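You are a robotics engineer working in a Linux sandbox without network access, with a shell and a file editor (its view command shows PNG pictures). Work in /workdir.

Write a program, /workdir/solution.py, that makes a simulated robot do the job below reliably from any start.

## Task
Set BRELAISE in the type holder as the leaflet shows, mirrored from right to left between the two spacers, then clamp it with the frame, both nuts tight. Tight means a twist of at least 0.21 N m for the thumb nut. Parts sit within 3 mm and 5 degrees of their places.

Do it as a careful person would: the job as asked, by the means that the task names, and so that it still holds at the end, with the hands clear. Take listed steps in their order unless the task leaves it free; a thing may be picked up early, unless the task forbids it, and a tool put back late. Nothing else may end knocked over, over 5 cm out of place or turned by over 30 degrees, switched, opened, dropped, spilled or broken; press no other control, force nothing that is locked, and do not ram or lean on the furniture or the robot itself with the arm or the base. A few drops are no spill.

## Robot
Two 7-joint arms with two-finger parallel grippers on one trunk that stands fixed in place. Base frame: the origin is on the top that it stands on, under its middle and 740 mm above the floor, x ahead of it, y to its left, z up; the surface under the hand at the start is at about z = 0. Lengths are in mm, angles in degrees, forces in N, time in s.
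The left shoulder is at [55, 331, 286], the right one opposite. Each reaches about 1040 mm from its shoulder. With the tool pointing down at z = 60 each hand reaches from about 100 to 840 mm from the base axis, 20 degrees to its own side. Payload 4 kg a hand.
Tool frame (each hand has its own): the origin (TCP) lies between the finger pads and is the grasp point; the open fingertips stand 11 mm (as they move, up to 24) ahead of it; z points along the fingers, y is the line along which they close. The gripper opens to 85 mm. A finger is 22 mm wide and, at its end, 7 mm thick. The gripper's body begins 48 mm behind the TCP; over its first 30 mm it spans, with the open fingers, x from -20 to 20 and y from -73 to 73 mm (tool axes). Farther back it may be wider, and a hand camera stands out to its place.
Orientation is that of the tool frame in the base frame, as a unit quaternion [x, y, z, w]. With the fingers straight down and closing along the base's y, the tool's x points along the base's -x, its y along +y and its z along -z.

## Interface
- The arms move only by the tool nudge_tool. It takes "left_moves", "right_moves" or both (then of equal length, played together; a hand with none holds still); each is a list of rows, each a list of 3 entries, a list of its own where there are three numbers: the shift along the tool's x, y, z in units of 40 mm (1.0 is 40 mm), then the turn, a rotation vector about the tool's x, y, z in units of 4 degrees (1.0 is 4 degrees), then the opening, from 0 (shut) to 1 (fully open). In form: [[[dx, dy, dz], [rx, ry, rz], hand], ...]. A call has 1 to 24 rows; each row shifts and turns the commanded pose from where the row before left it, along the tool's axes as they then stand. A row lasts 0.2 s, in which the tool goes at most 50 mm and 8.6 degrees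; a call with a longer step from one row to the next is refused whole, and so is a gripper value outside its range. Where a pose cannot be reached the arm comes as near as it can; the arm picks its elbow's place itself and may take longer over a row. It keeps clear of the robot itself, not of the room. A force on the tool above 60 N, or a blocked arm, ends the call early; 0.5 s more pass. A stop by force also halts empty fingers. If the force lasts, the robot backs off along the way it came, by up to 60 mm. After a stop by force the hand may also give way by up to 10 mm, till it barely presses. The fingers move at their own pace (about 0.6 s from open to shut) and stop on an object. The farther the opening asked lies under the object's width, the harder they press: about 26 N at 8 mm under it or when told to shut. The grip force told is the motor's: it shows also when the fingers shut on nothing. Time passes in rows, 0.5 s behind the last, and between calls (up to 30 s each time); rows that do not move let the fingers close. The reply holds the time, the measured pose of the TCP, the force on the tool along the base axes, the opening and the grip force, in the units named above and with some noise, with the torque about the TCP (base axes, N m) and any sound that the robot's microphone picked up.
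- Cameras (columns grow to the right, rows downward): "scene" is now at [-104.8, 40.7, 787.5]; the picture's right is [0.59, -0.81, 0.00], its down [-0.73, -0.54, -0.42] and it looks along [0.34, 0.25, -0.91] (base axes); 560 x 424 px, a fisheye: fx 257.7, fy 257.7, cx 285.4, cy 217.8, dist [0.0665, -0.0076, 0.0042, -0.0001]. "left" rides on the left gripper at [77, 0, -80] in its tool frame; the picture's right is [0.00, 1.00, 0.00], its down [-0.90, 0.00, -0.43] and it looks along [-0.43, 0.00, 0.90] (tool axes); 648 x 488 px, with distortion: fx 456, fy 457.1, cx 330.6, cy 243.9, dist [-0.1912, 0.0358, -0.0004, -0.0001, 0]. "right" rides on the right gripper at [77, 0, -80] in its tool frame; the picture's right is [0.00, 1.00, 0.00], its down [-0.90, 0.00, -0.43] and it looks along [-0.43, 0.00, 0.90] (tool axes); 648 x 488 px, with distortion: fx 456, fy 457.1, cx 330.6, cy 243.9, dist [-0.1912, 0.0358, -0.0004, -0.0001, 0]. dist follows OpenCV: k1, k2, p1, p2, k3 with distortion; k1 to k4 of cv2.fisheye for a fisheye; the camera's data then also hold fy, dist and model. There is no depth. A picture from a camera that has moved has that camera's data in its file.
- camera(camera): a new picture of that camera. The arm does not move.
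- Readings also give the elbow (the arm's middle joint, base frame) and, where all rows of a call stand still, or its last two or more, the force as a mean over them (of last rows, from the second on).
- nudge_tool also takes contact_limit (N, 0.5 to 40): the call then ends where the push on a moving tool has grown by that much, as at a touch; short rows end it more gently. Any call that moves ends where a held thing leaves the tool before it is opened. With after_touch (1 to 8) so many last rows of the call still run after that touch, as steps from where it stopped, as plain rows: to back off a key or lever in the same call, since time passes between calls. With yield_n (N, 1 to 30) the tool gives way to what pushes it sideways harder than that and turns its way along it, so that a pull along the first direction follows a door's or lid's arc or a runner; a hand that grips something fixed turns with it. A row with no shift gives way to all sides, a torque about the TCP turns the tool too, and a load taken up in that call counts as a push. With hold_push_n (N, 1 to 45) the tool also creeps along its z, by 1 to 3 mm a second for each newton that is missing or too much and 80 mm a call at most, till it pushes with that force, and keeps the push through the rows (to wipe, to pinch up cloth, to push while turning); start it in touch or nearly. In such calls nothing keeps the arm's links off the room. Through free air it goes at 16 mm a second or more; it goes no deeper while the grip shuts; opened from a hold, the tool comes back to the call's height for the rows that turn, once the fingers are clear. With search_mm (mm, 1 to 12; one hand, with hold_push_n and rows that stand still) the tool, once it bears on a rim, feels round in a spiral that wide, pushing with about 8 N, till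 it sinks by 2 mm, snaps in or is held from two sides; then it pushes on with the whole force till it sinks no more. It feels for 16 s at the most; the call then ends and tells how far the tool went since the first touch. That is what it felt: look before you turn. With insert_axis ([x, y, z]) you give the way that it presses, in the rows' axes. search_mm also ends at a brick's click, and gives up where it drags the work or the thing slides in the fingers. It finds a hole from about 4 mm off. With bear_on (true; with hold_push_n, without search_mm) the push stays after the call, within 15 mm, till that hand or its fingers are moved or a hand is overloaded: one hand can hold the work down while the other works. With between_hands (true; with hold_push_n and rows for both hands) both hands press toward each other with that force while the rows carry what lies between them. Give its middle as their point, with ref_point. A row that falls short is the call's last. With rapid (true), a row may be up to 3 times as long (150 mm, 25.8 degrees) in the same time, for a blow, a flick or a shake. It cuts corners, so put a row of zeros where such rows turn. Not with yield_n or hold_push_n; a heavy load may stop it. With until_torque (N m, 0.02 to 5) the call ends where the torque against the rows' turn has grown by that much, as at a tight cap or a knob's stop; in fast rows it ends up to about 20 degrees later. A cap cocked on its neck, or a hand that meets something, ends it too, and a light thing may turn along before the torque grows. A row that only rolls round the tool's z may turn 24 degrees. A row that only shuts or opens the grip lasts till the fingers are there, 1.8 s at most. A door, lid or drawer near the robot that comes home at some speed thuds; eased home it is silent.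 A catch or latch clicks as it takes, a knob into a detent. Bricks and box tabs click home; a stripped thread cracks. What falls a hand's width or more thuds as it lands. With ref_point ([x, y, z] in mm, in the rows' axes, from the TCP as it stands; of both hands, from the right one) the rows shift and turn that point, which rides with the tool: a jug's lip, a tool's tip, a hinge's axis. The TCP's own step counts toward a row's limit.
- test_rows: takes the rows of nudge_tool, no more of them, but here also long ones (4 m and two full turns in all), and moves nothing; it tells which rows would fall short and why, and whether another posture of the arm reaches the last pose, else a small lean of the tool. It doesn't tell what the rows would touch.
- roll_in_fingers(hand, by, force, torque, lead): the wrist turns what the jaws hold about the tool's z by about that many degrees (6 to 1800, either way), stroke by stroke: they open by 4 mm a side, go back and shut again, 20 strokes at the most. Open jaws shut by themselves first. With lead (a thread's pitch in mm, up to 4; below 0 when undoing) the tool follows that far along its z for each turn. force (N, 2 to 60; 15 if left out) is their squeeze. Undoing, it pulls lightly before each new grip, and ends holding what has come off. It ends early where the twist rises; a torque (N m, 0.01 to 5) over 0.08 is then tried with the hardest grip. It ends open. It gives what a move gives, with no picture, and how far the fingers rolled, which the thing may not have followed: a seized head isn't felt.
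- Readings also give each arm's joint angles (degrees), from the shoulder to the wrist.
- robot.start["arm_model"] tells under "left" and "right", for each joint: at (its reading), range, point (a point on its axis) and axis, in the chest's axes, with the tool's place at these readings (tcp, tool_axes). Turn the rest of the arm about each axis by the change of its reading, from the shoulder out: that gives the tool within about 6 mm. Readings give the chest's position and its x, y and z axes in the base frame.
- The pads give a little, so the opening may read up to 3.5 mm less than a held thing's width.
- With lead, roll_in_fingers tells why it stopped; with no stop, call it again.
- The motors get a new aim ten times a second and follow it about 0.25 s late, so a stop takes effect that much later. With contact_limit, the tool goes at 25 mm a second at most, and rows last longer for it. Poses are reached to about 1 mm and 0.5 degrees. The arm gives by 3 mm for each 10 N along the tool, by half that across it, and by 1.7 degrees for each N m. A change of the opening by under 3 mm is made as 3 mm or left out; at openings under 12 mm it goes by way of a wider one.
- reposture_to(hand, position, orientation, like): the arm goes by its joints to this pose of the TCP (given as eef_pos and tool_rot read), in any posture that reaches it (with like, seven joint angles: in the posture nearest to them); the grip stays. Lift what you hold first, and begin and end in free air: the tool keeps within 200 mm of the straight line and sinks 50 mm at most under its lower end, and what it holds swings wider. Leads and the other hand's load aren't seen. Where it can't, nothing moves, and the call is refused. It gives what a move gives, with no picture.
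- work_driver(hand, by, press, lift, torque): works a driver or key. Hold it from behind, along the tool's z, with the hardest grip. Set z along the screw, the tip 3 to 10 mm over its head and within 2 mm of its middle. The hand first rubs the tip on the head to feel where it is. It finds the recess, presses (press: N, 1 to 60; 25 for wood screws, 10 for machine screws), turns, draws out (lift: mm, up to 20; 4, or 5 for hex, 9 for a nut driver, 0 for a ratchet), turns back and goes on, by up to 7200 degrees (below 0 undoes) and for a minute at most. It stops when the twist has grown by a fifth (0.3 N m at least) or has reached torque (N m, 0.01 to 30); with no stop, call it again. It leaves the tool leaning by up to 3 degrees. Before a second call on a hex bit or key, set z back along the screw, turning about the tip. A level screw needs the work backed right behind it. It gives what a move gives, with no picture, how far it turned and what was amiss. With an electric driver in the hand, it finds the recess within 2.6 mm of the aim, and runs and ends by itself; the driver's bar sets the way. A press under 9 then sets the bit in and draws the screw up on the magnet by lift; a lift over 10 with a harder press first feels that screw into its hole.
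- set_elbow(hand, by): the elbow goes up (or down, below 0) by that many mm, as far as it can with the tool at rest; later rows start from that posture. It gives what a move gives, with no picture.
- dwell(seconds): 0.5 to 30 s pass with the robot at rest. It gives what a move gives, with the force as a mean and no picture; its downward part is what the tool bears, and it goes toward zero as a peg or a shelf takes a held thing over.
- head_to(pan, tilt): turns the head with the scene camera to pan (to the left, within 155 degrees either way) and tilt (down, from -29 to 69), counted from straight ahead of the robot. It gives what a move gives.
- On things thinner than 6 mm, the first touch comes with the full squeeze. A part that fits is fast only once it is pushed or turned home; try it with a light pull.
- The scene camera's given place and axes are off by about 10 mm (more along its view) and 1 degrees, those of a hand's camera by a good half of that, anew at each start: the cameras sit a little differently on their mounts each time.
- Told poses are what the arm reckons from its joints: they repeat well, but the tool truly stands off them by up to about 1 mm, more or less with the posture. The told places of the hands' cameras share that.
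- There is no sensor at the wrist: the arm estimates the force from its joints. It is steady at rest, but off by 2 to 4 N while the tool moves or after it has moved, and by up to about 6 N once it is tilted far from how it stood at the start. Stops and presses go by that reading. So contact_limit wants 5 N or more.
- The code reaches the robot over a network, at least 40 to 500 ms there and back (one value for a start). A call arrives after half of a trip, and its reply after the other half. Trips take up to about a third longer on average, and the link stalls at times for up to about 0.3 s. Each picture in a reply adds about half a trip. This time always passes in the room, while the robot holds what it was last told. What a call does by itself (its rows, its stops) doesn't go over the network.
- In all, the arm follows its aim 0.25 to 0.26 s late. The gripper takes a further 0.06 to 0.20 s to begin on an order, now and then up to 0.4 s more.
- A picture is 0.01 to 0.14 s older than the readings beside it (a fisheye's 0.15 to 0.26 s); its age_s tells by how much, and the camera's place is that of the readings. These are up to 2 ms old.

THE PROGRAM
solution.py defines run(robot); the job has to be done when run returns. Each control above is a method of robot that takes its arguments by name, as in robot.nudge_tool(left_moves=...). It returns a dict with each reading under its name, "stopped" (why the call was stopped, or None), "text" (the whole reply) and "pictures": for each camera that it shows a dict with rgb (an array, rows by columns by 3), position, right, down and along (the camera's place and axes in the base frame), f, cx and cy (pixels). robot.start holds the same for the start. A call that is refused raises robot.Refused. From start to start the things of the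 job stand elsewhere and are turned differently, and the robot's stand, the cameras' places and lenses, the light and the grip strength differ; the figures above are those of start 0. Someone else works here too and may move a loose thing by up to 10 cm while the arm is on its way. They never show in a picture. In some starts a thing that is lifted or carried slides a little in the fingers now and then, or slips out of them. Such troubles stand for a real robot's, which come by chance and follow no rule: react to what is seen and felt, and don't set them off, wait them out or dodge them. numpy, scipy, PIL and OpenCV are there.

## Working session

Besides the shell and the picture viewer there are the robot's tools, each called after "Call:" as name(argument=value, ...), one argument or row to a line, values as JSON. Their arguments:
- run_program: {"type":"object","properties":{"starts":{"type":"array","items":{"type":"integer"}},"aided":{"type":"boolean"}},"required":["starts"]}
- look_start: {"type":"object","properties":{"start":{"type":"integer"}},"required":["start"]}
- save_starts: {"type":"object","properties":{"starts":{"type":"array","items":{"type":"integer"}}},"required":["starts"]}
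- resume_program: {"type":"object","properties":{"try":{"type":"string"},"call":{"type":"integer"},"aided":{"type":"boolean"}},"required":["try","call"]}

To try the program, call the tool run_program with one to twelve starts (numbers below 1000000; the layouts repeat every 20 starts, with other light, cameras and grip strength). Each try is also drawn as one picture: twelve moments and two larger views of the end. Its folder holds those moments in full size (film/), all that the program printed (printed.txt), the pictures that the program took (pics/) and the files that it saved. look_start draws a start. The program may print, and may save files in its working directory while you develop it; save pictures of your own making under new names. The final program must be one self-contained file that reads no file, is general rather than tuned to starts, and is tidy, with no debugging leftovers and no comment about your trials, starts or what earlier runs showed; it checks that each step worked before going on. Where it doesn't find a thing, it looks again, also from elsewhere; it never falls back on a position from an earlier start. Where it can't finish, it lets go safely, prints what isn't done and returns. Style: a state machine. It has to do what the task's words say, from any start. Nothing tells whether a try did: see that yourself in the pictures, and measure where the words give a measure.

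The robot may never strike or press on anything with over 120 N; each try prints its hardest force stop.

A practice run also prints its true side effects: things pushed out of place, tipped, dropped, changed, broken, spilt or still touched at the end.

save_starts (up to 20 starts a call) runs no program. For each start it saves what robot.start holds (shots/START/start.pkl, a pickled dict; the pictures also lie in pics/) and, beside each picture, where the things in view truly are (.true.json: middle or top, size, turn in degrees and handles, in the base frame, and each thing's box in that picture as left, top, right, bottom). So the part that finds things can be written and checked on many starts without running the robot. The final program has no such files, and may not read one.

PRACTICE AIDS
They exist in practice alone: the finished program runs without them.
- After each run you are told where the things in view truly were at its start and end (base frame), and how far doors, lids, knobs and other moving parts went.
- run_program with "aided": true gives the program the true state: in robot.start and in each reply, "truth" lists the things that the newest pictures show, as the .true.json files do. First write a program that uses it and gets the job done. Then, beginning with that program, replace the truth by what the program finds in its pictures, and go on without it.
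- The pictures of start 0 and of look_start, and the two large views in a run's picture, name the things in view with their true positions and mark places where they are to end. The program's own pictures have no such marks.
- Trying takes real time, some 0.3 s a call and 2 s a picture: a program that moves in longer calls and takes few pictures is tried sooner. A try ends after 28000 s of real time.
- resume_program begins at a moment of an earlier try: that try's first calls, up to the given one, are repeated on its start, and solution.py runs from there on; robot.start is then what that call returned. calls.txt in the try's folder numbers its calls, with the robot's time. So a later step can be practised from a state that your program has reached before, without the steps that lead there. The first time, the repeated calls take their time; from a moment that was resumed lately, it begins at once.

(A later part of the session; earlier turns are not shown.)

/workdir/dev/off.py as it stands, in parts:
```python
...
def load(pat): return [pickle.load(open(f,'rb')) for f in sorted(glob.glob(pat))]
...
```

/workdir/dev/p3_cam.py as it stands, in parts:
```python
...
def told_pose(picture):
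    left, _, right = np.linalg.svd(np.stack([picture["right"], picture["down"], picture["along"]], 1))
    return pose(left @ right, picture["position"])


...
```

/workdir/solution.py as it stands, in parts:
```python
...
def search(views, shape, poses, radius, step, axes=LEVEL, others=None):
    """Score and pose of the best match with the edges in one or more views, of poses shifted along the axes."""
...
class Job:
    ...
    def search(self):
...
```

Call:
run_program(
  starts=[200,201,202,203,204,205,206,207,208,209,210,211],
  aided=false,
)

```text
start 200: the program ran to its end; ended at 1669 s after 543 calls; force stops 0; side effects: none; picture: runs/027_start200/film.png
truly, at the start (base frame, mm): type holder middle [225.0, 228.0, 22.0], turned -94.0 degrees; letter b block middle [232.0, 535.0, 16.0], turned 32.0 degrees; letter r block middle [109.0, 397.0, 9.0], turned -158.0 degrees; letter e block middle [301.0, 462.0, 16.0], turned -90.0 degrees; letter l block middle [1.0, 401.0, 12.0], turned 125.0 degrees; letter a block middle [301.0, 554.0, 16.0], turned -90.0 degrees; letter i block middle [181.0, 600.0, 12.0], turned -93.0 degrees; letter s block middle [131.0, 546.0, 12.0], turned 164.0 degrees; letter e block middle [301.0, 416.0, 16.0], turned -90.0 degrees; blank spacer middle [186.0, 456.0, 14.0], turned -99.0 degrees; blank spacer middle [179.0, 416.0, 14.0], turned -90.0 degrees; clamp frame middle [190.0, -82.0, 19.0], turned -94.0 degrees; thumb nut middle [264.0, 19.0, 12.0], turned 53.0 degrees; thumb nut middle [261.0, -98.0, 12.0], turned -94.0 degrees; foil type leaflet middle [482.0, -101.0, 133.0], turned -97.0 degrees; face cloth middle [246.0, 716.0, 18.0], its own corners [[344.0, 804.0, 16.0], [155.0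, 805.0, 7.0], [146.0, 653.0, 7.0], [344.0, 626.0, 11.0]], 39% lying open
truly, at the end (base frame, mm): type holder middle [224.0, 228.0, 22.0], turned -94.0 degrees; letter b block middle [181.0, 170.0, 28.0], turned -94.0 degrees; letter r block middle [183.0, 188.0, 28.0], turned -94.0 degrees; letter e block middle [190.0, 290.0, 28.0], turned -94.0 degrees; letter l block middle [185.0, 223.0, 28.0], turned -94.0 degrees; letter a block middle [187.0, 241.0, 28.0], turned -94.0 degrees; letter i block middle [188.0, 258.0, 28.0], turned 86.0 degrees; letter s block middle [189.0, 272.0, 28.0], turned 86.0 degrees; letter e block middle [184.0, 206.0, 28.0], turned -94.0 degrees; blank spacer middle [180.0, 154.0, 26.0], turned 86.0 degrees; blank spacer middle [191.0, 305.0, 26.0], turned -94.0 degrees; clamp frame middle [186.0, 231.0, 29.0], turned -94.0 degrees; thumb nut middle [193.0, 336.0, 39.0], turned 171.0 degrees; thumb nut middle [178.0, 125.0, 39.0], turned 9.0 degrees; face cloth middle [246.0, 716.0, 18.0], its own corners [[344.0, 804.0, 16.0], [155.0, 805.0, 7.0], [146.0, 653.0, 7.0], [344.0, 626.0, 11.0]], 39% lying open; face cloth tray middle [245.0, 715.0, 20.0], turned -90.0 degrees

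start 201: the program ran to its end; ended at 1510 s after 467 calls; force stops 0; side effects: none; picture: runs/027_start201/film.png
truly, at the start (base frame, mm): type holder middle [264.0, -186.0, 22.0], turned -85.0 degrees; letter b block middle [181.0, 16.0, 12.0], turned -177.0 degrees; letter r block middle [306.0, 11.0, 16.0], turned -117.0 degrees; letter e block middle [351.0, 62.0, 16.0], turned -90.0 degrees; letter l block middle [306.0, 107.0, 16.0], turned 22.0 degrees; letter a block middle [357.0, 126.0, 16.0], turned 89.0 degrees; letter i block middle [290.0, 154.0, 16.0], turned -90.0 degrees; letter s block middle [216.0, 164.0, 16.0], turned 150.0 degrees; letter e block middle [351.0, 16.0, 16.0], turned -90.0 degrees; blank spacer middle [229.0, 62.0, 14.0], turned -90.0 degrees; blank spacer middle [229.0, 16.0, 14.0], turned -90.0 degrees; clamp frame middle [242.0, -467.0, 19.0], turned -90.0 degrees; thumb nut middle [313.0, -397.0, 12.0], turned -90.0 degrees; thumb nut middle [313.0, -477.0, 12.0], turned -90.0 degrees; foil type leaflet middle [505.0, -465.0, 133.0], turned -87.0 degrees; letter p block middle [290.0, 62.0, 16.0], turned -90.0 degrees
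truly, at the end (base frame, mm): type holder middle [265.0, -186.0, 22.0], turned -85.0 degrees; letter b block middle [231.0, -249.0, 28.0], turned -85.0 degrees; letter r block middle [229.0, -231.0, 28.0], turned -85.0 degrees; letter e block middle [227.0, -213.0, 28.0], turned -85.0 degrees; letter l block middle [227.0, -197.0, 28.0], turned -85.0 degrees; letter a block middle [225.0, -178.0, 28.0], turned -85.0 degrees; letter i block middle [223.0, -162.0, 28.0], turned -85.0 degrees; letter s block middle [222.0, -147.0, 28.0], turned 95.0 degrees; letter e block middle [221.0, -130.0, 28.0], turned -85.0 degrees; blank spacer middle [232.0, -265.0, 26.0], turned -85.0 degrees; clamp frame middle [225.0, -189.0, 29.0], turned 95.0 degrees; thumb nut middle [217.0, -83.0, 39.0], turned 104.0 degrees; thumb nut middle [234.0, -295.0, 39.0], turned 23.0 degrees; type clamp tray middle [270.0, -467.0, 8.0], turned -90.0 degrees
SET_BLOCK: the left hand was stopped: stopped in row 24 (left hand): the held thing left the tool; the commanded pose is now the measured one

start 202: the program ran to its end; ended at 2117 s after 483 calls; force stops 0; side effects: none; picture: runs/027_start202/film.png
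truly, at the start (base frame, mm): type holder middle [229.0, -182.0, 22.0], turned -88.0 degrees; letter b block middle [185.0, -29.0, 12.0], turned 92.0 degrees; letter r block middle [228.0, 11.0, 16.0], turned -79.0 degrees; letter e block middle [301.0, 62.0, 16.0], turned -90.0 degrees; letter l block middle [240.0, 108.0, 16.0], turned -90.0 degrees; letter a block middle [301.0, 154.0, 16.0], turned -90.0 degrees; letter i block middle [280.0, 104.0, 16.0], turned -27.0 degrees; letter s block middle [194.0, 159.0, 16.0], turned 83.0 degrees; letter e block middle [301.0, 16.0, 16.0], turned -90.0 degrees; blank spacer middle [179.0, 62.0, 14.0], turned -90.0 degrees; blank spacer middle [179.0, 16.0, 14.0], turned -90.0 degrees; clamp frame middle [192.0, -467.0, 19.0], turned -90.0 degrees; thumb nut middle [265.0, -388.0, 12.0], turned -177.0 degrees; thumb nut middle [263.0, -477.0, 12.0], turned -90.0 degrees; foil type leaflet middle [469.0, -520.0, 133.0], turned -94.0 degrees; letter p block middle [240.0, 62.0, 16.0], turned -90.0 degrees
truly, at the end (base frame, mm): type holder middle [229.0, -182.0, 22.0], turned -88.0 degrees; letter b block middle [192.0, -244.0, 28.0], turned -88.0 degrees; letter r block middle [191.0, -225.0, 28.0], turned -88.0 degrees; letter e block middle [188.0, -124.0, 28.0], turned -88.0 degrees; letter l block middle [191.0, -191.0, 28.0], turned -88.0 degrees; letter a block middle [190.0, -172.0, 28.0], turned -88.0 degrees; letter i block middle [190.0, -156.0, 28.0], turned -88.0 degrees; letter s block middle [189.0, -141.0, 28.0], turned 92.0 degrees; letter e block middle [191.0, -207.0, 28.0], turned -88.0 degrees; blank spacer middle [193.0, -260.0, 26.0], turned -88.0 degrees; clamp frame middle [190.0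, -183.0, 29.0], turned 92.0 degrees; thumb nut middle [187.0, -77.0, 39.0], turned 6.0 degrees; thumb nut middle [193.0, -289.0, 39.0], turned 42.0 degrees; type clamp tray middle [220.0, -467.0, 8.0], turned -90.0 degrees; foil type leaflet middle [469.0, -520.0, 133.0], turned -94.0 degrees

start 203: the program ran to its end; ended at 1301 s after 411 calls; force stops 0; side effects: none; picture: runs/027_start203/film.png
truly, at the start (base frame, mm): type holder middle [234.0, 25.0, 22.0], turned -90.0 degrees; letter b block middle [288.0, 314.0, 16.0], turned -89.0 degrees; letter r block middle [229.0, 221.0, 16.0], turned -89.0 degrees; letter e block middle [267.0, 174.0, 12.0], turned 81.0 degrees; letter l block middle [227.0, 313.0, 16.0], turned -89.0 degrees; letter a block middle [287.0, 360.0, 16.0], turned -89.0 degrees; letter i block middle [226.0, 359.0, 16.0], turned -89.0 degrees; letter s block middle [165.0, 357.0, 16.0], turned -89.0 degrees; letter e block middle [290.0, 222.0, 16.0], turned -89.0 degrees; blank spacer middle [167.0, 265.0, 14.0], turned -89.0 degrees; blank spacer middle [168.0, 219.0, 14.0], turned -89.0 degrees; clamp frame middle [192.0, -267.0, 19.0], turned -90.0 degrees; thumb nut middle [263.0, -197.0, 12.0], turned -90.0 degrees; thumb nut middle [263.0, -277.0, 12.0], turned -90.0 degrees; face cloth middle [246.0, 516.0, 18.0], its own corners [[344.0, 604.0, 16.0], [155.0, 605.0, 7.0], [146.0, 453.0, 7.0], [344.0, 426.0, 11.0]], 39% lying open; face cloth tray middle [245.0, 515.0, 20.0], turned -90.0 degrees
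truly, at the end (base frame, mm): type holder middle [234.0, 25.0, 22.0], turned -90.0 degrees; letter b block middle [195.0, -36.0, 28.0], turned -90.0 degrees; letter r block middle [195.0, -17.0, 28.0], turned -90.0 degrees; letter e block middle [195.0, 84.0, 28.0], turned -90.0 degrees; letter a block middle [195.0, 36.0, 28.0], turned -90.0 degrees; letter s block middle [194.0, 67.0, 28.0], turned -90.0 degrees; clamp frame middle [195.0, 25.0, 29.0], turned -90.0 degrees; thumb nut middle [195.0, 131.0, 39.0], turned 87.0 degrees; thumb nut middle [194.0, -81.0, 40.0], turned 20.0 degrees; face cloth middle [246.0, 516.0, 18.0], its own corners [[344.0, 604.0, 16.0], [155.0, 605.0, 7.0], [146.0, 453.0, 7.0], [344.0, 426.0, 11.0]], 39% lying open; face cloth tray middle [245.0, 515.0, 20.0], turned -90.0 degrees

start 204: the program ran to its end; ended at 1477 s after 464 calls; force stops 0; side effects: none; picture: runs/027_start204/film.png
truly, at the start (base frame, mm): type holder middle [221.0, -134.0, 22.0], turned -96.0 degrees; letter b block middle [301.0, 158.0, 16.0], turned -90.0 degrees; letter r block middle [240.0, 66.0, 16.0], turned -90.0 degrees; letter e block middle [301.0, 112.0, 16.0], turned -90.0 degrees; letter l block middle [117.0, 245.0, 8.0], turned -36.0 degrees; letter a block middle [293.0, 204.0, 16.0], turned -135.0 degrees; letter i block middle [240.0, 204.0, 16.0], turned -90.0 degrees; letter s block middle [179.0, 204.0, 16.0], turned -90.0 degrees; letter e block middle [301.0, 66.0, 16.0], turned -90.0 degrees; blank spacer middle [192.0, 114.0, 14.0], turned 25.0 degrees; blank spacer middle [179.0, 66.0, 14.0], turned -90.0 degrees; clamp frame middle [192.0, -417.0, 19.0], turned -90.0 degrees; thumb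 nut middle [263.0, -347.0, 12.0], turned -90.0 degrees; thumb nut middle [263.0, -427.0, 12.0], turned -90.0 degrees; letter p block middle [240.0, 112.0, 16.0], turned -90.0 degrees; foil type leaflet middle [456.0, -514.0, 133.0], turned -88.0 degrees
truly, at the end (base frame, mm): type holder middle [221.0, -134.0, 22.0], turned -96.0 degrees; letter b block middle [176.0, -190.0, 28.0], turned -96.0 degrees; letter r block middle [178.0, -172.0, 28.0], turned -96.0 degrees; letter l block middle [182.0, -137.0, 28.0], turned -96.0 degrees; letter a block middle [184.0, -119.0, 28.0], turned -96.0 degrees; letter i block middle [185.0, -103.0, 28.0], turned -96.0 degrees; letter s block middle [187.0, -88.0, 28.0], turned -96.0 degrees; letter e block middle [180.0, -154.0, 28.0], turned -96.0 degrees; blank spacer middle [174.0, -206.0, 26.0], turned -96.0 degrees; clamp frame middle [182.0, -129.0, 29.0], turned 84.0 degrees; thumb nut middle [194.0, -24.0, 39.0], turned 17.0 degrees; thumb nut middle [171.0, -235.0, 39.0], turned 49.0 degrees; type clamp tray middle [220.0, -417.0, 8.0], turned -90.0 degrees; foil type leaflet middle [456.0, -514.0, 133.0], turned -88.0 degrees

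start 205: the program ran to its end; ended at 2207 s after 559 calls; force stops 0; side effects: none; picture: runs/027_start205/film.png
truly, at the start (base frame, mm): type holder middle [267.0, -186.0, 22.0], turned -93.0 degrees; letter b block middle [343.0, 111.0, 16.0], turned -88.0 degrees; letter r block middle [284.0, 18.0, 16.0], turned -88.0 degrees; letter e block middle [344.0, 65.0, 16.0], turned -88.0 degrees; letter l block middle [282.0, 121.0, 16.0], turned -166.0 degrees; letter a block middle [341.0, 157.0, 16.0], turned -88.0 degrees; letter i block middle [280.0, 156.0, 16.0], turned -88.0 degrees; letter s block middle [219.0, 154.0, 16.0], turned -88.0 degrees; letter e block middle [345.0, 19.0, 16.0], turned -88.0 degrees; blank spacer middle [222.0, 62.0, 14.0], turned -88.0 degrees; blank spacer middle [223.0, 16.0, 14.0], turned -88.0 degrees; clamp frame middle [242.0, -467.0, 19.0], turned -90.0 degrees; thumb nut middle [313.0, -397.0, 12.0], turned -90.0 degrees; thumb nut middle [313.0, -477.0, 12.0], turned -90.0 degrees; letter p block middle [283.0, 64.0, 16.0], turned -88.0 degrees; brass type tray middle [282.0, 87.0, 6.0], turned -88.0 degrees
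truly, at the end (base frame, mm): type holder middle [264.0, -187.0, 22.0], turned -95.0 degrees; letter b block middle [221.0, -244.0, 28.0], turned -95.0 degrees; letter r block middle [222.0, -226.0, 28.0], turned -95.0 degrees; letter e block middle [230.0, -125.0, 28.0], turned -95.0 degrees; letter l block middle [225.0, -192.0, 28.0], turned -95.0 degrees; letter a block middle [226.0, -173.0, 28.0], turned -95.0 degrees; letter i block middle [228.0, -157.0, 28.0], turned 85.0 degrees; letter s block middle [229.0, -142.0, 28.0], turned -95.0 degrees; letter e block middle [224.0, -208.0, 28.0], turned -95.0 degrees; blank spacer middle [219.0, -260.0, 26.0], turned -95.0 degrees; clamp frame middle [225.0, -185.0, 29.0], turned -95.0 degrees; thumb nut middle [234.0, -78.0, 39.0], turned -94.0 degrees; thumb nut middle [217.0, -290.0, 39.0], turned -161.0 degrees; type clamp tray middle [270.0, -467.0, 8.0], turned -90.0 degrees
SET_DOWN: the right hand was stopped: stopped in row 20 (right hand): the held thing left the tool; the commanded pose is now the measured one
GRASP: the left hand was stopped: stopped in row 5 (left hand): the held thing left the tool; the commanded pose is now the measured one

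start 206: the program ran to its end; ended at 1766 s after 570 calls; force stops 0; side effects: none; picture: runs/027_start206/film.png
truly, at the start (base frame, mm): type holder middle [248.0, -190.0, 22.0], turned -90.0 degrees; letter b block middle [301.0, 108.0, 16.0], turned -90.0 degrees; letter r block middle [283.0, 52.0, 16.0], turned 88.0 degrees; letter e block middle [128.0, -17.0, 12.0], turned 104.0 degrees; letter l block middle [212.0, 195.0, 12.0], turned 95.0 degrees; letter a block middle [301.0, 154.0, 16.0], turned -90.0 degrees; letter i block middle [130.0, 107.0, 12.0], turned -92.0 degrees; letter s block middle [179.0, 154.0, 16.0], turned -90.0 degrees; letter e block middle [255.0, 9.0, 16.0], turned -14.0 degrees; blank spacer middle [179.0, 62.0, 14.0], turned -90.0 degrees; blank spacer middle [179.0, 16.0, 14.0], turned -90.0 degrees; clamp frame middle [192.0, -467.0, 19.0], turned -90.0 degrees; thumb nut middle [263.0, -397.0, 12.0], turned -90.0 degrees; thumb nut middle [263.0, -477.0, 12.0], turned -90.0 degrees; foil type leaflet middle [505.0, -427.0, 133.0], turned -98.0 degrees; type clamp tray middle [220.0, -467.0, 8.0], turned -90.0 degrees
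truly, at the end (base frame, mm): type holder middle [248.0, -190.0, 22.0], turned -90.0 degrees; letter b block middle [209.0, -250.0, 28.0], turned -90.0 degrees; letter r block middle [209.0, -232.0, 28.0], turned -90.0 degrees; letter l block middle [209.0, -198.0, 28.0], turned -90.0 degrees; letter a block middle [209.0, -179.0, 28.0], turned -90.0 degrees; letter i block middle [209.0, -163.0, 28.0], turned 90.0 degrees; letter s block middle [209.0, -148.0, 28.0], turned -90.0 degrees; letter e block middle [209.0, -214.0, 28.0], turned -90.0 degrees; blank spacer middle [209.0, -266.0, 26.0], turned -90.0 degrees; clamp frame middle [210.0, -190.0, 29.0], turned -90.0 degrees; thumb nut middle [210.0, -84.0, 39.0], turned 119.0 degrees; thumb nut middle [208.0, -296.0, 39.0], turned -40.0 degrees; type clamp tray middle [220.0, -467.0, 8.0], turned -90.0 degrees
START_NUT: the left hand was stopped: stopped in row 9 (left hand): the held thing left the tool; the commanded pose is now the measured one
GRASP: the left hand was stopped: stopped in row 5 (left hand): the held thing left the tool; the commanded pose is now the measured one

start 207: the program ran to its end; ended at 1635 s after 458 calls; force stops 0; side effects: none; picture: runs/027_start207/film.png
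truly, at the start (base frame, mm): type holder middle [273.0, -137.0, 22.0], turned -94.0 degrees; letter b block middle [337.0, 173.0, 16.0], turned -89.0 degrees; letter r block middle [278.0, 79.0, 16.0], turned -89.0 degrees; letter e block middle [338.0, 127.0, 16.0], turned -89.0 degrees; letter l block middle [276.0, 171.0, 16.0], turned -89.0 degrees; letter a block middle [336.0, 219.0, 16.0], turned -89.0 degrees; letter i block middle [275.0, 217.0, 16.0], turned -89.0 degrees; letter s block middle [359.0, 24.0, 12.0], turned -93.0 degrees; letter e block middle [339.0, 81.0, 16.0], turned -89.0 degrees; blank spacer middle [216.0, 124.0, 14.0], turned -89.0 degrees; blank spacer middle [217.0, 78.0, 14.0], turned -89.0 degrees; clamp frame middle [242.0, -417.0, 19.0], turned -90.0 degrees; thumb nut middle [299.0, -345.0, 12.0], turned -94.0 degrees; thumb nut middle [313.0, -427.0, 12.0], turned -90.0 degrees; letter p block middle [277.0, 125.0, 16.0], turned -89.0 degrees; brass type tray middle [277.0, 148.0, 6.0], turned -89.0 degrees
truly, at the end (base frame, mm): type holder middle [273.0, -137.0, 22.0], turned -94.0 degrees; letter b block middle [230.0, -195.0, 28.0], turned -94.0 degrees; letter r block middle [231.0, -176.0, 28.0], turned -94.0 degrees; letter e block middle [238.0, -75.0, 28.0], turned -94.0 degrees; letter l block middle [233.0, -142.0, 28.0], turned -94.0 degrees; letter a block middle [235.0, -123.0, 28.0], turned -94.0 degrees; letter i block middle [236.0, -107.0, 28.0], turned -94.0 degrees; letter s block middle [237.0, -92.0, 28.0], turned -94.0 degrees; letter e block middle [232.0, -158.0, 28.0], turned -94.0 degrees; blank spacer middle [229.0, -211.0, 26.0], turned -94.0 degrees; clamp frame middle [234.0, -134.0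, 29.0], turned 86.0 degrees; thumb nut middle [241.0, -28.0, 39.0], turned 90.0 degrees; thumb nut middle [227.0, -240.0, 40.0], turned 116.0 degrees; type clamp tray middle [270.0, -417.0, 8.0], turned -90.0 degrees
SET_BLOCK: the left hand was stopped: stopped in row 7 (left hand): the held thing left the tool; the commanded pose is now the measured one

start 208: the program ran to its end; ended at 1518 s after 441 calls; force stops 0; side effects: none; picture: runs/027_start208/film.png
truly, at the start (base frame, mm): type holder middle [169.0, -84.0, 22.0], turned 92.0 degrees; letter b block middle [150.0, 73.0, 12.0], turned 94.0 degrees; letter r block middle [279.0, 202.0, 16.0], turned -1.0 degrees; letter e block middle [237.0, 208.0, 16.0], turned 78.0 degrees; letter l block middle [247.0, 255.0, 16.0], turned -45.0 degrees; letter a block middle [180.0, 249.0, 16.0], turned -24.0 degrees; letter i block middle [131.0, 254.0, 12.0], turned 166.0 degrees; letter s block middle [177.0, 298.0, 12.0], turned 92.0 degrees; letter e block middle [275.0, 113.0, 16.0], turned 94.0 degrees; blank spacer middle [179.0, 162.0, 14.0], turned -90.0 degrees; blank spacer middle [179.0, 116.0, 14.0], turned -90.0 degrees; clamp frame middle [192.0, -367.0, 19.0], turned -90.0 degrees; thumb nut middle [263.0, -297.0, 12.0], turned -90.0 degrees; thumb nut middle [263.0, -377.0, 12.0], turned -90.0 degrees; letter p block middle [240.0, 162.0, 16.0], turned -90.0 degrees; brass type tray middle [240.0, 185.0, 6.0], turned -90.0 degrees
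truly, at the end (base frame, mm): type holder middle [169.0, -84.0, 22.0], turned 92.0 degrees; letter b block middle [206.0, -23.0, 28.0], turned 92.0 degrees; letter r block middle [206.0, -41.0, 28.0], turned 92.0 degrees; letter e block middle [207.0, -59.0, 28.0], turned 92.0 degrees; letter l block middle [207.0, -75.0, 28.0], turned 92.0 degrees; letter a block middle [208.0, -94.0, 28.0], turned 92.0 degrees; letter i block middle [209.0, -110.0, 28.0], turned -88.0 degrees; letter s block middle [209.0, -125.0, 28.0], turned -88.0 degrees; letter e block middle [210.0, -142.0, 28.0], turned 92.0 degrees; blank spacer middle [205.0, -7.0, 26.0], turned -88.0 degrees; blank spacer middle [211.0, -159.0, 26.0], turned -88.0 degrees; clamp frame middle [208.0, -83.0, 29.0], turned -88.0 degrees; thumb nut middle [211.0, -189.0, 39.0], turned 16.0 degrees; thumb nut middle [205.0, 23.0, 40.0], turned 36.0 degrees; face cloth middle [246.0, 416.0, 18.0], its own corners [[344.0, 504.0, 16.0], [155.0, 505.0, 7.0], [146.0, 353.0, 7.0], [344.0, 326.0, 11.0]], 39% lying open; face cloth tray middle [245.0, 415.0, 20.0], turned -90.0 degrees

start 209: the program ran to its end; ended at 1339 s after 423 calls; force stops 0; side effects: none; picture: runs/027_start209/film.png
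truly, at the start (base frame, mm): type holder middle [270.0, -137.0, 22.0], turned -87.0 degrees; letter b block middle [333.0, 158.0, 16.0], turned 159.0 degrees; letter r block middle [281.0, 72.0, 16.0], turned -88.0 degrees; letter e block middle [275.0, 205.0, 16.0], turned 86.0 degrees; letter l block middle [278.0, 164.0, 16.0], turned -88.0 degrees; letter a block middle [338.0, 212.0, 16.0], turned -88.0 degrees; letter i block middle [309.0, 25.0, 12.0], turned 94.0 degrees; letter s block middle [216.0, 208.0, 16.0], turned -88.0 degrees; letter e block middle [342.0, 74.0, 16.0], turned -88.0 degrees; blank spacer middle [219.0, 116.0, 14.0], turned -88.0 degrees; blank spacer middle [220.0, 70.0, 14.0], turned -88.0 degrees; clamp frame middle [242.0, -417.0, 19.0], turned -90.0 degrees; thumb nut middle [318.0, -302.0, 12.0], turned -159.0 degrees; thumb nut middle [313.0, -427.0, 12.0], turned -90.0 degrees; foil type leaflet middle [469.0, -390.0, 133.0], turned -90.0 degrees; letter p block middle [280.0, 118.0, 16.0], turned -88.0 degrees
truly, at the end (base frame, mm): type holder middle [270.0, -137.0, 22.0], turned -87.0 degrees; letter b block middle [235.0, -200.0, 28.0], turned -87.0 degrees; letter r block middle [234.0, -181.0, 28.0], turned -87.0 degrees; letter e block middle [228.0, -80.0, 28.0], turned -87.0 degrees; letter l block middle [231.0, -147.0, 28.0], turned -87.0 degrees; letter a block middle [230.0, -129.0, 28.0], turned -87.0 degrees; letter i block middle [230.0, -112.0, 28.0], turned -87.0 degrees; letter s block middle [229.0, -97.0, 28.0], turned -87.0 degrees; letter e block middle [232.0, -164.0, 28.0], turned -87.0 degrees; blank spacer middle [235.0, -216.0, 26.0], turned -87.0 degrees; clamp frame middle [230.0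, -139.0, 29.0], turned 93.0 degrees; thumb nut middle [225.0, -33.0, 39.0], turned -49.0 degrees; thumb nut middle [237.0, -245.0, 39.0], turned 14.0 degrees; type clamp tray middle [270.0, -417.0, 8.0], turned -90.0 degrees

start 210: the program ran to its end; ended at 1556 s after 477 calls; force stops 0; side effects: none; picture: runs/027_start210/film.png
truly, at the start (base frame, mm): type holder middle [271.0, -160.0, 22.0], turned -91.0 degrees; letter b block middle [301.0, 108.0, 16.0], turned -90.0 degrees; letter r block middle [240.0, 16.0, 16.0], turned -90.0 degrees; letter e block middle [301.0, 62.0, 16.0], turned -90.0 degrees; letter l block middle [232.0, 161.0, 16.0], turned 20.0 degrees; letter a block middle [301.0, 154.0, 16.0], turned -90.0 degrees; letter i block middle [138.0, 195.0, 12.0], turned 111.0 degrees; letter s block middle [229.0, 108.0, 16.0], turned 35.0 degrees; letter e block middle [301.0, 16.0, 16.0], turned -90.0 degrees; blank spacer middle [165.0, 68.0, 14.0], turned 43.0 degrees; blank spacer middle [179.0, 16.0, 14.0], turned -90.0 degrees; clamp frame middle [192.0, -467.0, 19.0], turned -90.0 degrees; thumb nut middle [264.0, -381.0, 12.0], turned -17.0 degrees; thumb nut middle [263.0, -477.0, 12.0], turned -90.0 degrees; foil type leaflet middle [497.0, -446.0, 133.0], turned -81.0 degrees; letter p block middle [240.0, 62.0, 16.0], turned -90.0 degrees
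truly, at the end (base frame, mm): type holder middle [271.0, -160.0, 22.0], turned -91.0 degrees; letter b block middle [231.0, -220.0, 28.0], turned -91.0 degrees; letter r block middle [231.0, -201.0, 28.0], turned -91.0 degrees; letter e block middle [233.0, -100.0, 28.0], turned -91.0 degrees; letter l block middle [232.0, -167.0, 28.0], turned -91.0 degrees; letter a block middle [232.0, -149.0, 28.0], turned -91.0 degrees; letter i block middle [232.0, -132.0, 28.0], turned 89.0 degrees; letter s block middle [232.0, -117.0, 28.0], turned 89.0 degrees; letter e block middle [232.0, -184.0, 28.0], turned -91.0 degrees; blank spacer middle [231.0, -236.0, 26.0], turned -91.0 degrees; clamp frame middle [232.0, -159.0, 29.0], turned 89.0 degrees; thumb nut middle [233.0, -53.0, 39.0], turned 174.0 degrees; thumb nut middle [230.0, -265.0, 39.0], turned 13.0 degrees; type clamp tray middle [220.0, -467.0, 8.0], turned -90.0 degrees
SET_BLOCK: the right hand was stopped: stopped in row 13 (right hand): the held thing left the tool; the commanded pose is now the measured one

start 211: the program ran to its end; ended at 1472 s after 482 calls; force stops 0; side effects: none; picture: runs/027_start211/film.png
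truly, at the start (base frame, mm): type holder middle [237.0, 25.0, 22.0], turned -94.0 degrees; letter b block middle [283.0, 317.0, 16.0], turned -84.0 degrees; letter r block middle [233.0, 219.0, 16.0], turned -84.0 degrees; letter e block middle [288.0, 271.0, 16.0], turned -84.0 degrees; letter l block middle [222.0, 310.0, 16.0], turned -84.0 degrees; letter a block middle [263.0, 367.0, 16.0], turned -166.0 degrees; letter i block middle [217.0, 356.0, 16.0], turned -84.0 degrees; letter s block middle [156.0, 349.0, 16.0], turned -84.0 degrees; letter e block middle [293.0, 226.0, 16.0], turned -84.0 degrees; blank spacer middle [167.0, 258.0, 14.0], turned -84.0 degrees; blank spacer middle [172.0, 212.0, 14.0], turned -84.0 degrees; clamp frame middle [192.0, -267.0, 19.0], turned -90.0 degrees; thumb nut middle [256.0, -160.0, 12.0], turned -161.0 degrees; thumb nut middle [263.0, -277.0, 12.0], turned -90.0 degrees; face cloth middle [246.0, 516.0, 18.0], its own corners [[344.0, 604.0, 16.0], [155.0, 605.0, 7.0], [146.0, 453.0, 7.0], [344.0, 426.0, 11.0]], 39% lying open; face cloth tray middle [245.0, 515.0, 20.0], turned -90.0 degrees
truly, at the end (base frame, mm): type holder middle [238.0, 25.0, 22.0], turned -94.0 degrees; letter b block middle [195.0, -33.0, 28.0], turned -94.0 degrees; letter r block middle [196.0, -15.0, 28.0], turned -94.0 degrees; letter e block middle [203.0, 87.0, 28.0], turned -95.0 degrees; letter l block middle [198.0, 20.0, 28.0], turned -94.0 degrees; letter a block middle [200.0, 38.0, 28.0], turned -94.0 degrees; letter i block middle [200.0, 55.0, 28.0], turned -94.0 degrees; letter s block middle [202.0, 69.0, 28.0], turned -94.0 degrees; letter e block middle [197.0, 3.0, 28.0], turned -94.0 degrees; blank spacer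 middle [193.0, -49.0, 26.0], turned 86.0 degrees; clamp frame middle [199.0, 28.0, 29.0], turned -94.0 degrees; thumb nut middle [206.0, 133.0, 39.0], turned 0.0 degrees; thumb nut middle [191.0, -78.0, 39.0], turned -3.0 degrees; face cloth middle [246.0, 516.0, 18.0], its own corners [[344.0, 604.0, 16.0], [155.0, 605.0, 7.0], [146.0, 453.0, 7.0], [344.0, 426.0, 11.0]], 39% lying open; face cloth tray middle [245.0, 515.0, 20.0], turned -90.0 degrees
SET_BLOCK: the right hand was stopped: stopped in row 23 (right hand): the held thing left the tool; the commanded pose is now the measured one
GRASP: the right hand was stopped: stopped in row 5 (right hand): the held thing left the tool; the commanded pose is now the measured one
```

```bash
cd /workdir; md5sum solution.py; ls runs/027_start200 runs/027_start200/film; ls runs/027_start200/pics | tail -5; grep -il "not done" runs/027_*/printed.txt
cat > dev/ends.py <<'E'
"""ends.py RUN: last two hand pictures of each try + last film frame, tiled"""
import sys,glob,cv2,numpy as np,re
run=sys.argv[1]; ds=sorted(glob.glob('/workdir/runs/%s_start*'%run)); print(len(ds))
for d in ds:
    fs=sorted(glob.glob(d+'/pics/*.png'),key=lambda f:int(re.search(r'(\d+)_',f.split('/')[-1])[1])); print(d[-12:],len(fs),[f.split('/')[-1] for f in fs[-3:]])
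E
python dev/ends.py 027
```

```text
b51c8e57293b1390228f65aa559dfa08  solution.py
runs/027_start200:
calls.txt
film
film.png
pics
printed.txt
solution.py

runs/027_start200/film:
00_0s.png
01_28s.png
02_96s.png
03_142s.png
04_232s.png
05_333s.png
06_523s.png
07_719s.png
08_892s.png
09_1048s.png
10_1382s.png
11_1669s.png
575_right.png
583_right.json
583_right.png
592_right.json
592_right.png
12
027_start200 123 ['575_right.png', '583_right.png', '592_right.png']
027_start201 110 ['498_right.png', '505_right.png', '518_left.png']
027_start202 105 ['521_left.png', '529_left.png', '536_left.png']
027_start203 96 ['442_right.png', '451_right.png', '458_right.png']
027_start204 103 ['496_left.png', '507_left.png', '514_left.png']
027_start205 129 ['590_right.png', '602_left.png', '613_left.png']
027_start206 134 ['606_right.png', '613_right.png', '625_left.png']
027_start207 105 ['490_right.png', '497_right.png', '510_left.png']
027_start208 96 ['475_left.png', '482_left.png', '489_left.png']
027_start209 96 ['456_left.png', '463_left.png', '470_left.png']
027_start210 108 ['505_right.png', '516_right.png', '528_left.png']
027_start211 113 ['515_right.png', '524_right.png', '531_right.png']
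```

View /workdir/runs/027_start203/film.png

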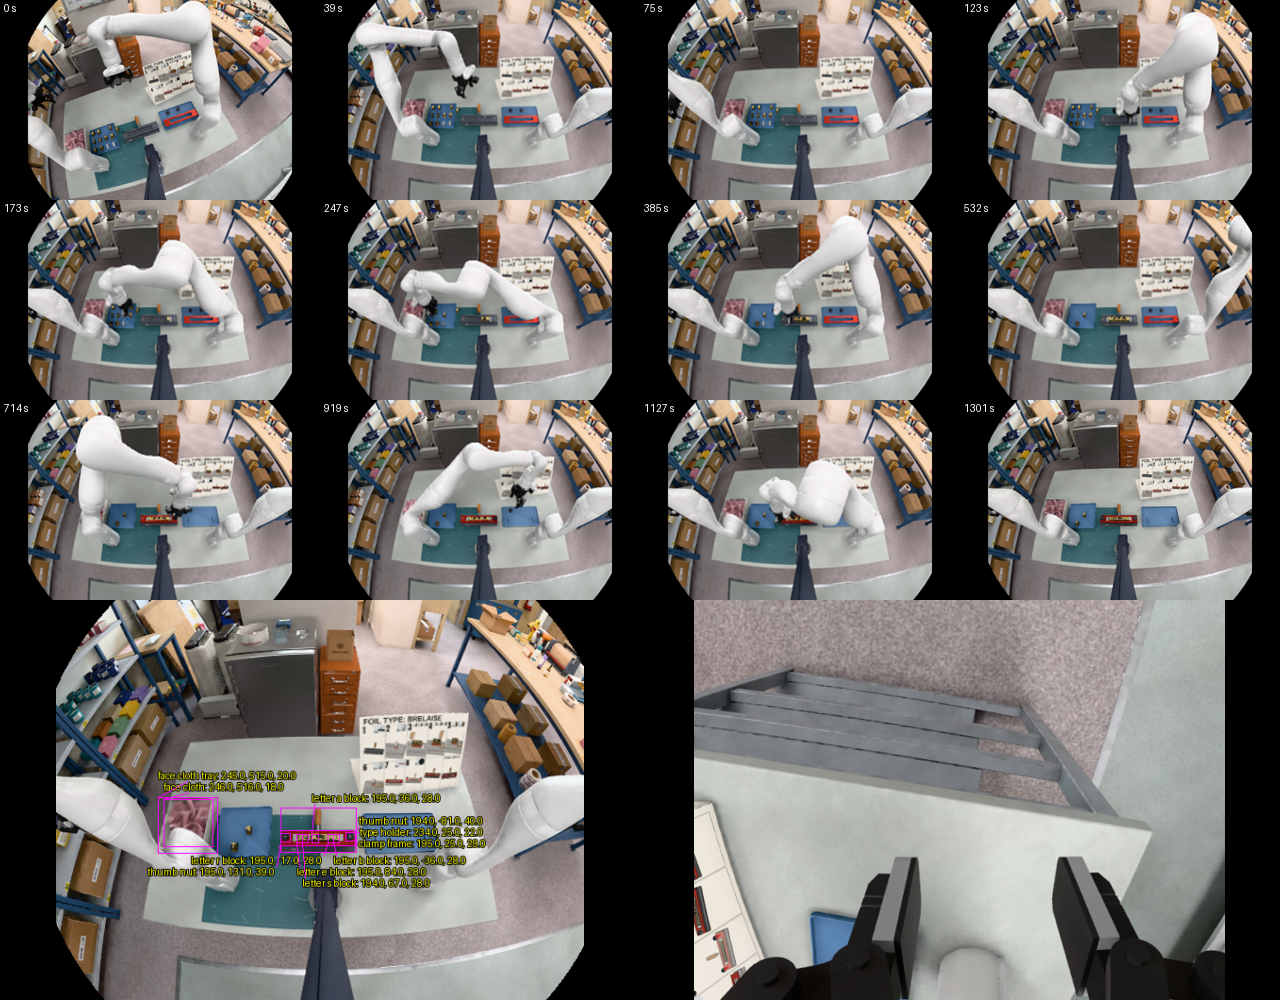

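```bash
cd /workdir; cat runs/027_start200/pics/592_right.json | head -c 700; echo; tail -12 runs/027_start200/calls.txt | cut -c1-200
cat > dev/ends.py <<'E'
"""ends.py RUN: for each try the latest hand pictures that show the most of the frame's two ends"""
import sys,glob,cv2,numpy as np,re,json
run=sys.argv[1]; ds=sorted(glob.glob('/workdir/runs/%s_start*'%run)); tiles=[]
for d in ds:
    fs=sorted([f for f in glob.glob(d+'/pics/*.png') if 'scene' not in f],key=lambda f:int(re.search(r'(\d+)_',f.split('/')[-1])[1]))
    pos=lambda f:np.array(json.load(open(f[:-3]+'json'))['position'])
    last=fs[-1]; other=next(f for f in fs[::-1] if np.linalg.norm((pos(f)-pos(last))[:2])>60)
    for f in (other,last):
        im=cv2.resize(cv2.imread(f),(432,325),interpolation=cv2.INTER_AREA); cv2.putText(im,d.split('start')[1]+' '+f.split('/')[-1][:-4],(3,14),0,.5,(0,255,255),1); tiles.append(im)
for k in range(0,len(tiles),12):
    t=tiles[k:k+12]; t+=[np.zeros_like(t[0])]*(-len(t)%4)
    cv2.imwrite('/tmp/end%d.png'%(k//12),np.vstack([np.hstack(t[i:i+4]) for i in range(0,len(t),4)]))
E
python dev/ends.py 027
```

```text
{"position": [113.7, 168.0, 197.1], "right": [0.5555, 0.8314, -0.0022], "down": [0.749, -0.4993, 0.4354], "along": [0.361, -0.2436, -0.9002], "f": 456.0, "cx": 330.6, "cy": 243.9, "fy": 457.1, "dist": [-0.1912, 0.0358, -0.0004, -0.0001, 0], "model": "radial", "age_s": 0.065}
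530 1627.2 s nudge_tool
531 1629.0 s reposture_to
532 1629.1 s camera
533 1633.4 s nudge_tool
534 1635.0 s nudge_tool
535 1648.1 s roll_in_fingers
536 1649.3 s nudge_tool
537 1650.7 s nudge_tool
538 1656.6 s nudge_tool
539 1663.1 s nudge_tool
540 1667.3 s nudge_tool
541 1669.4 s reposture_to
```

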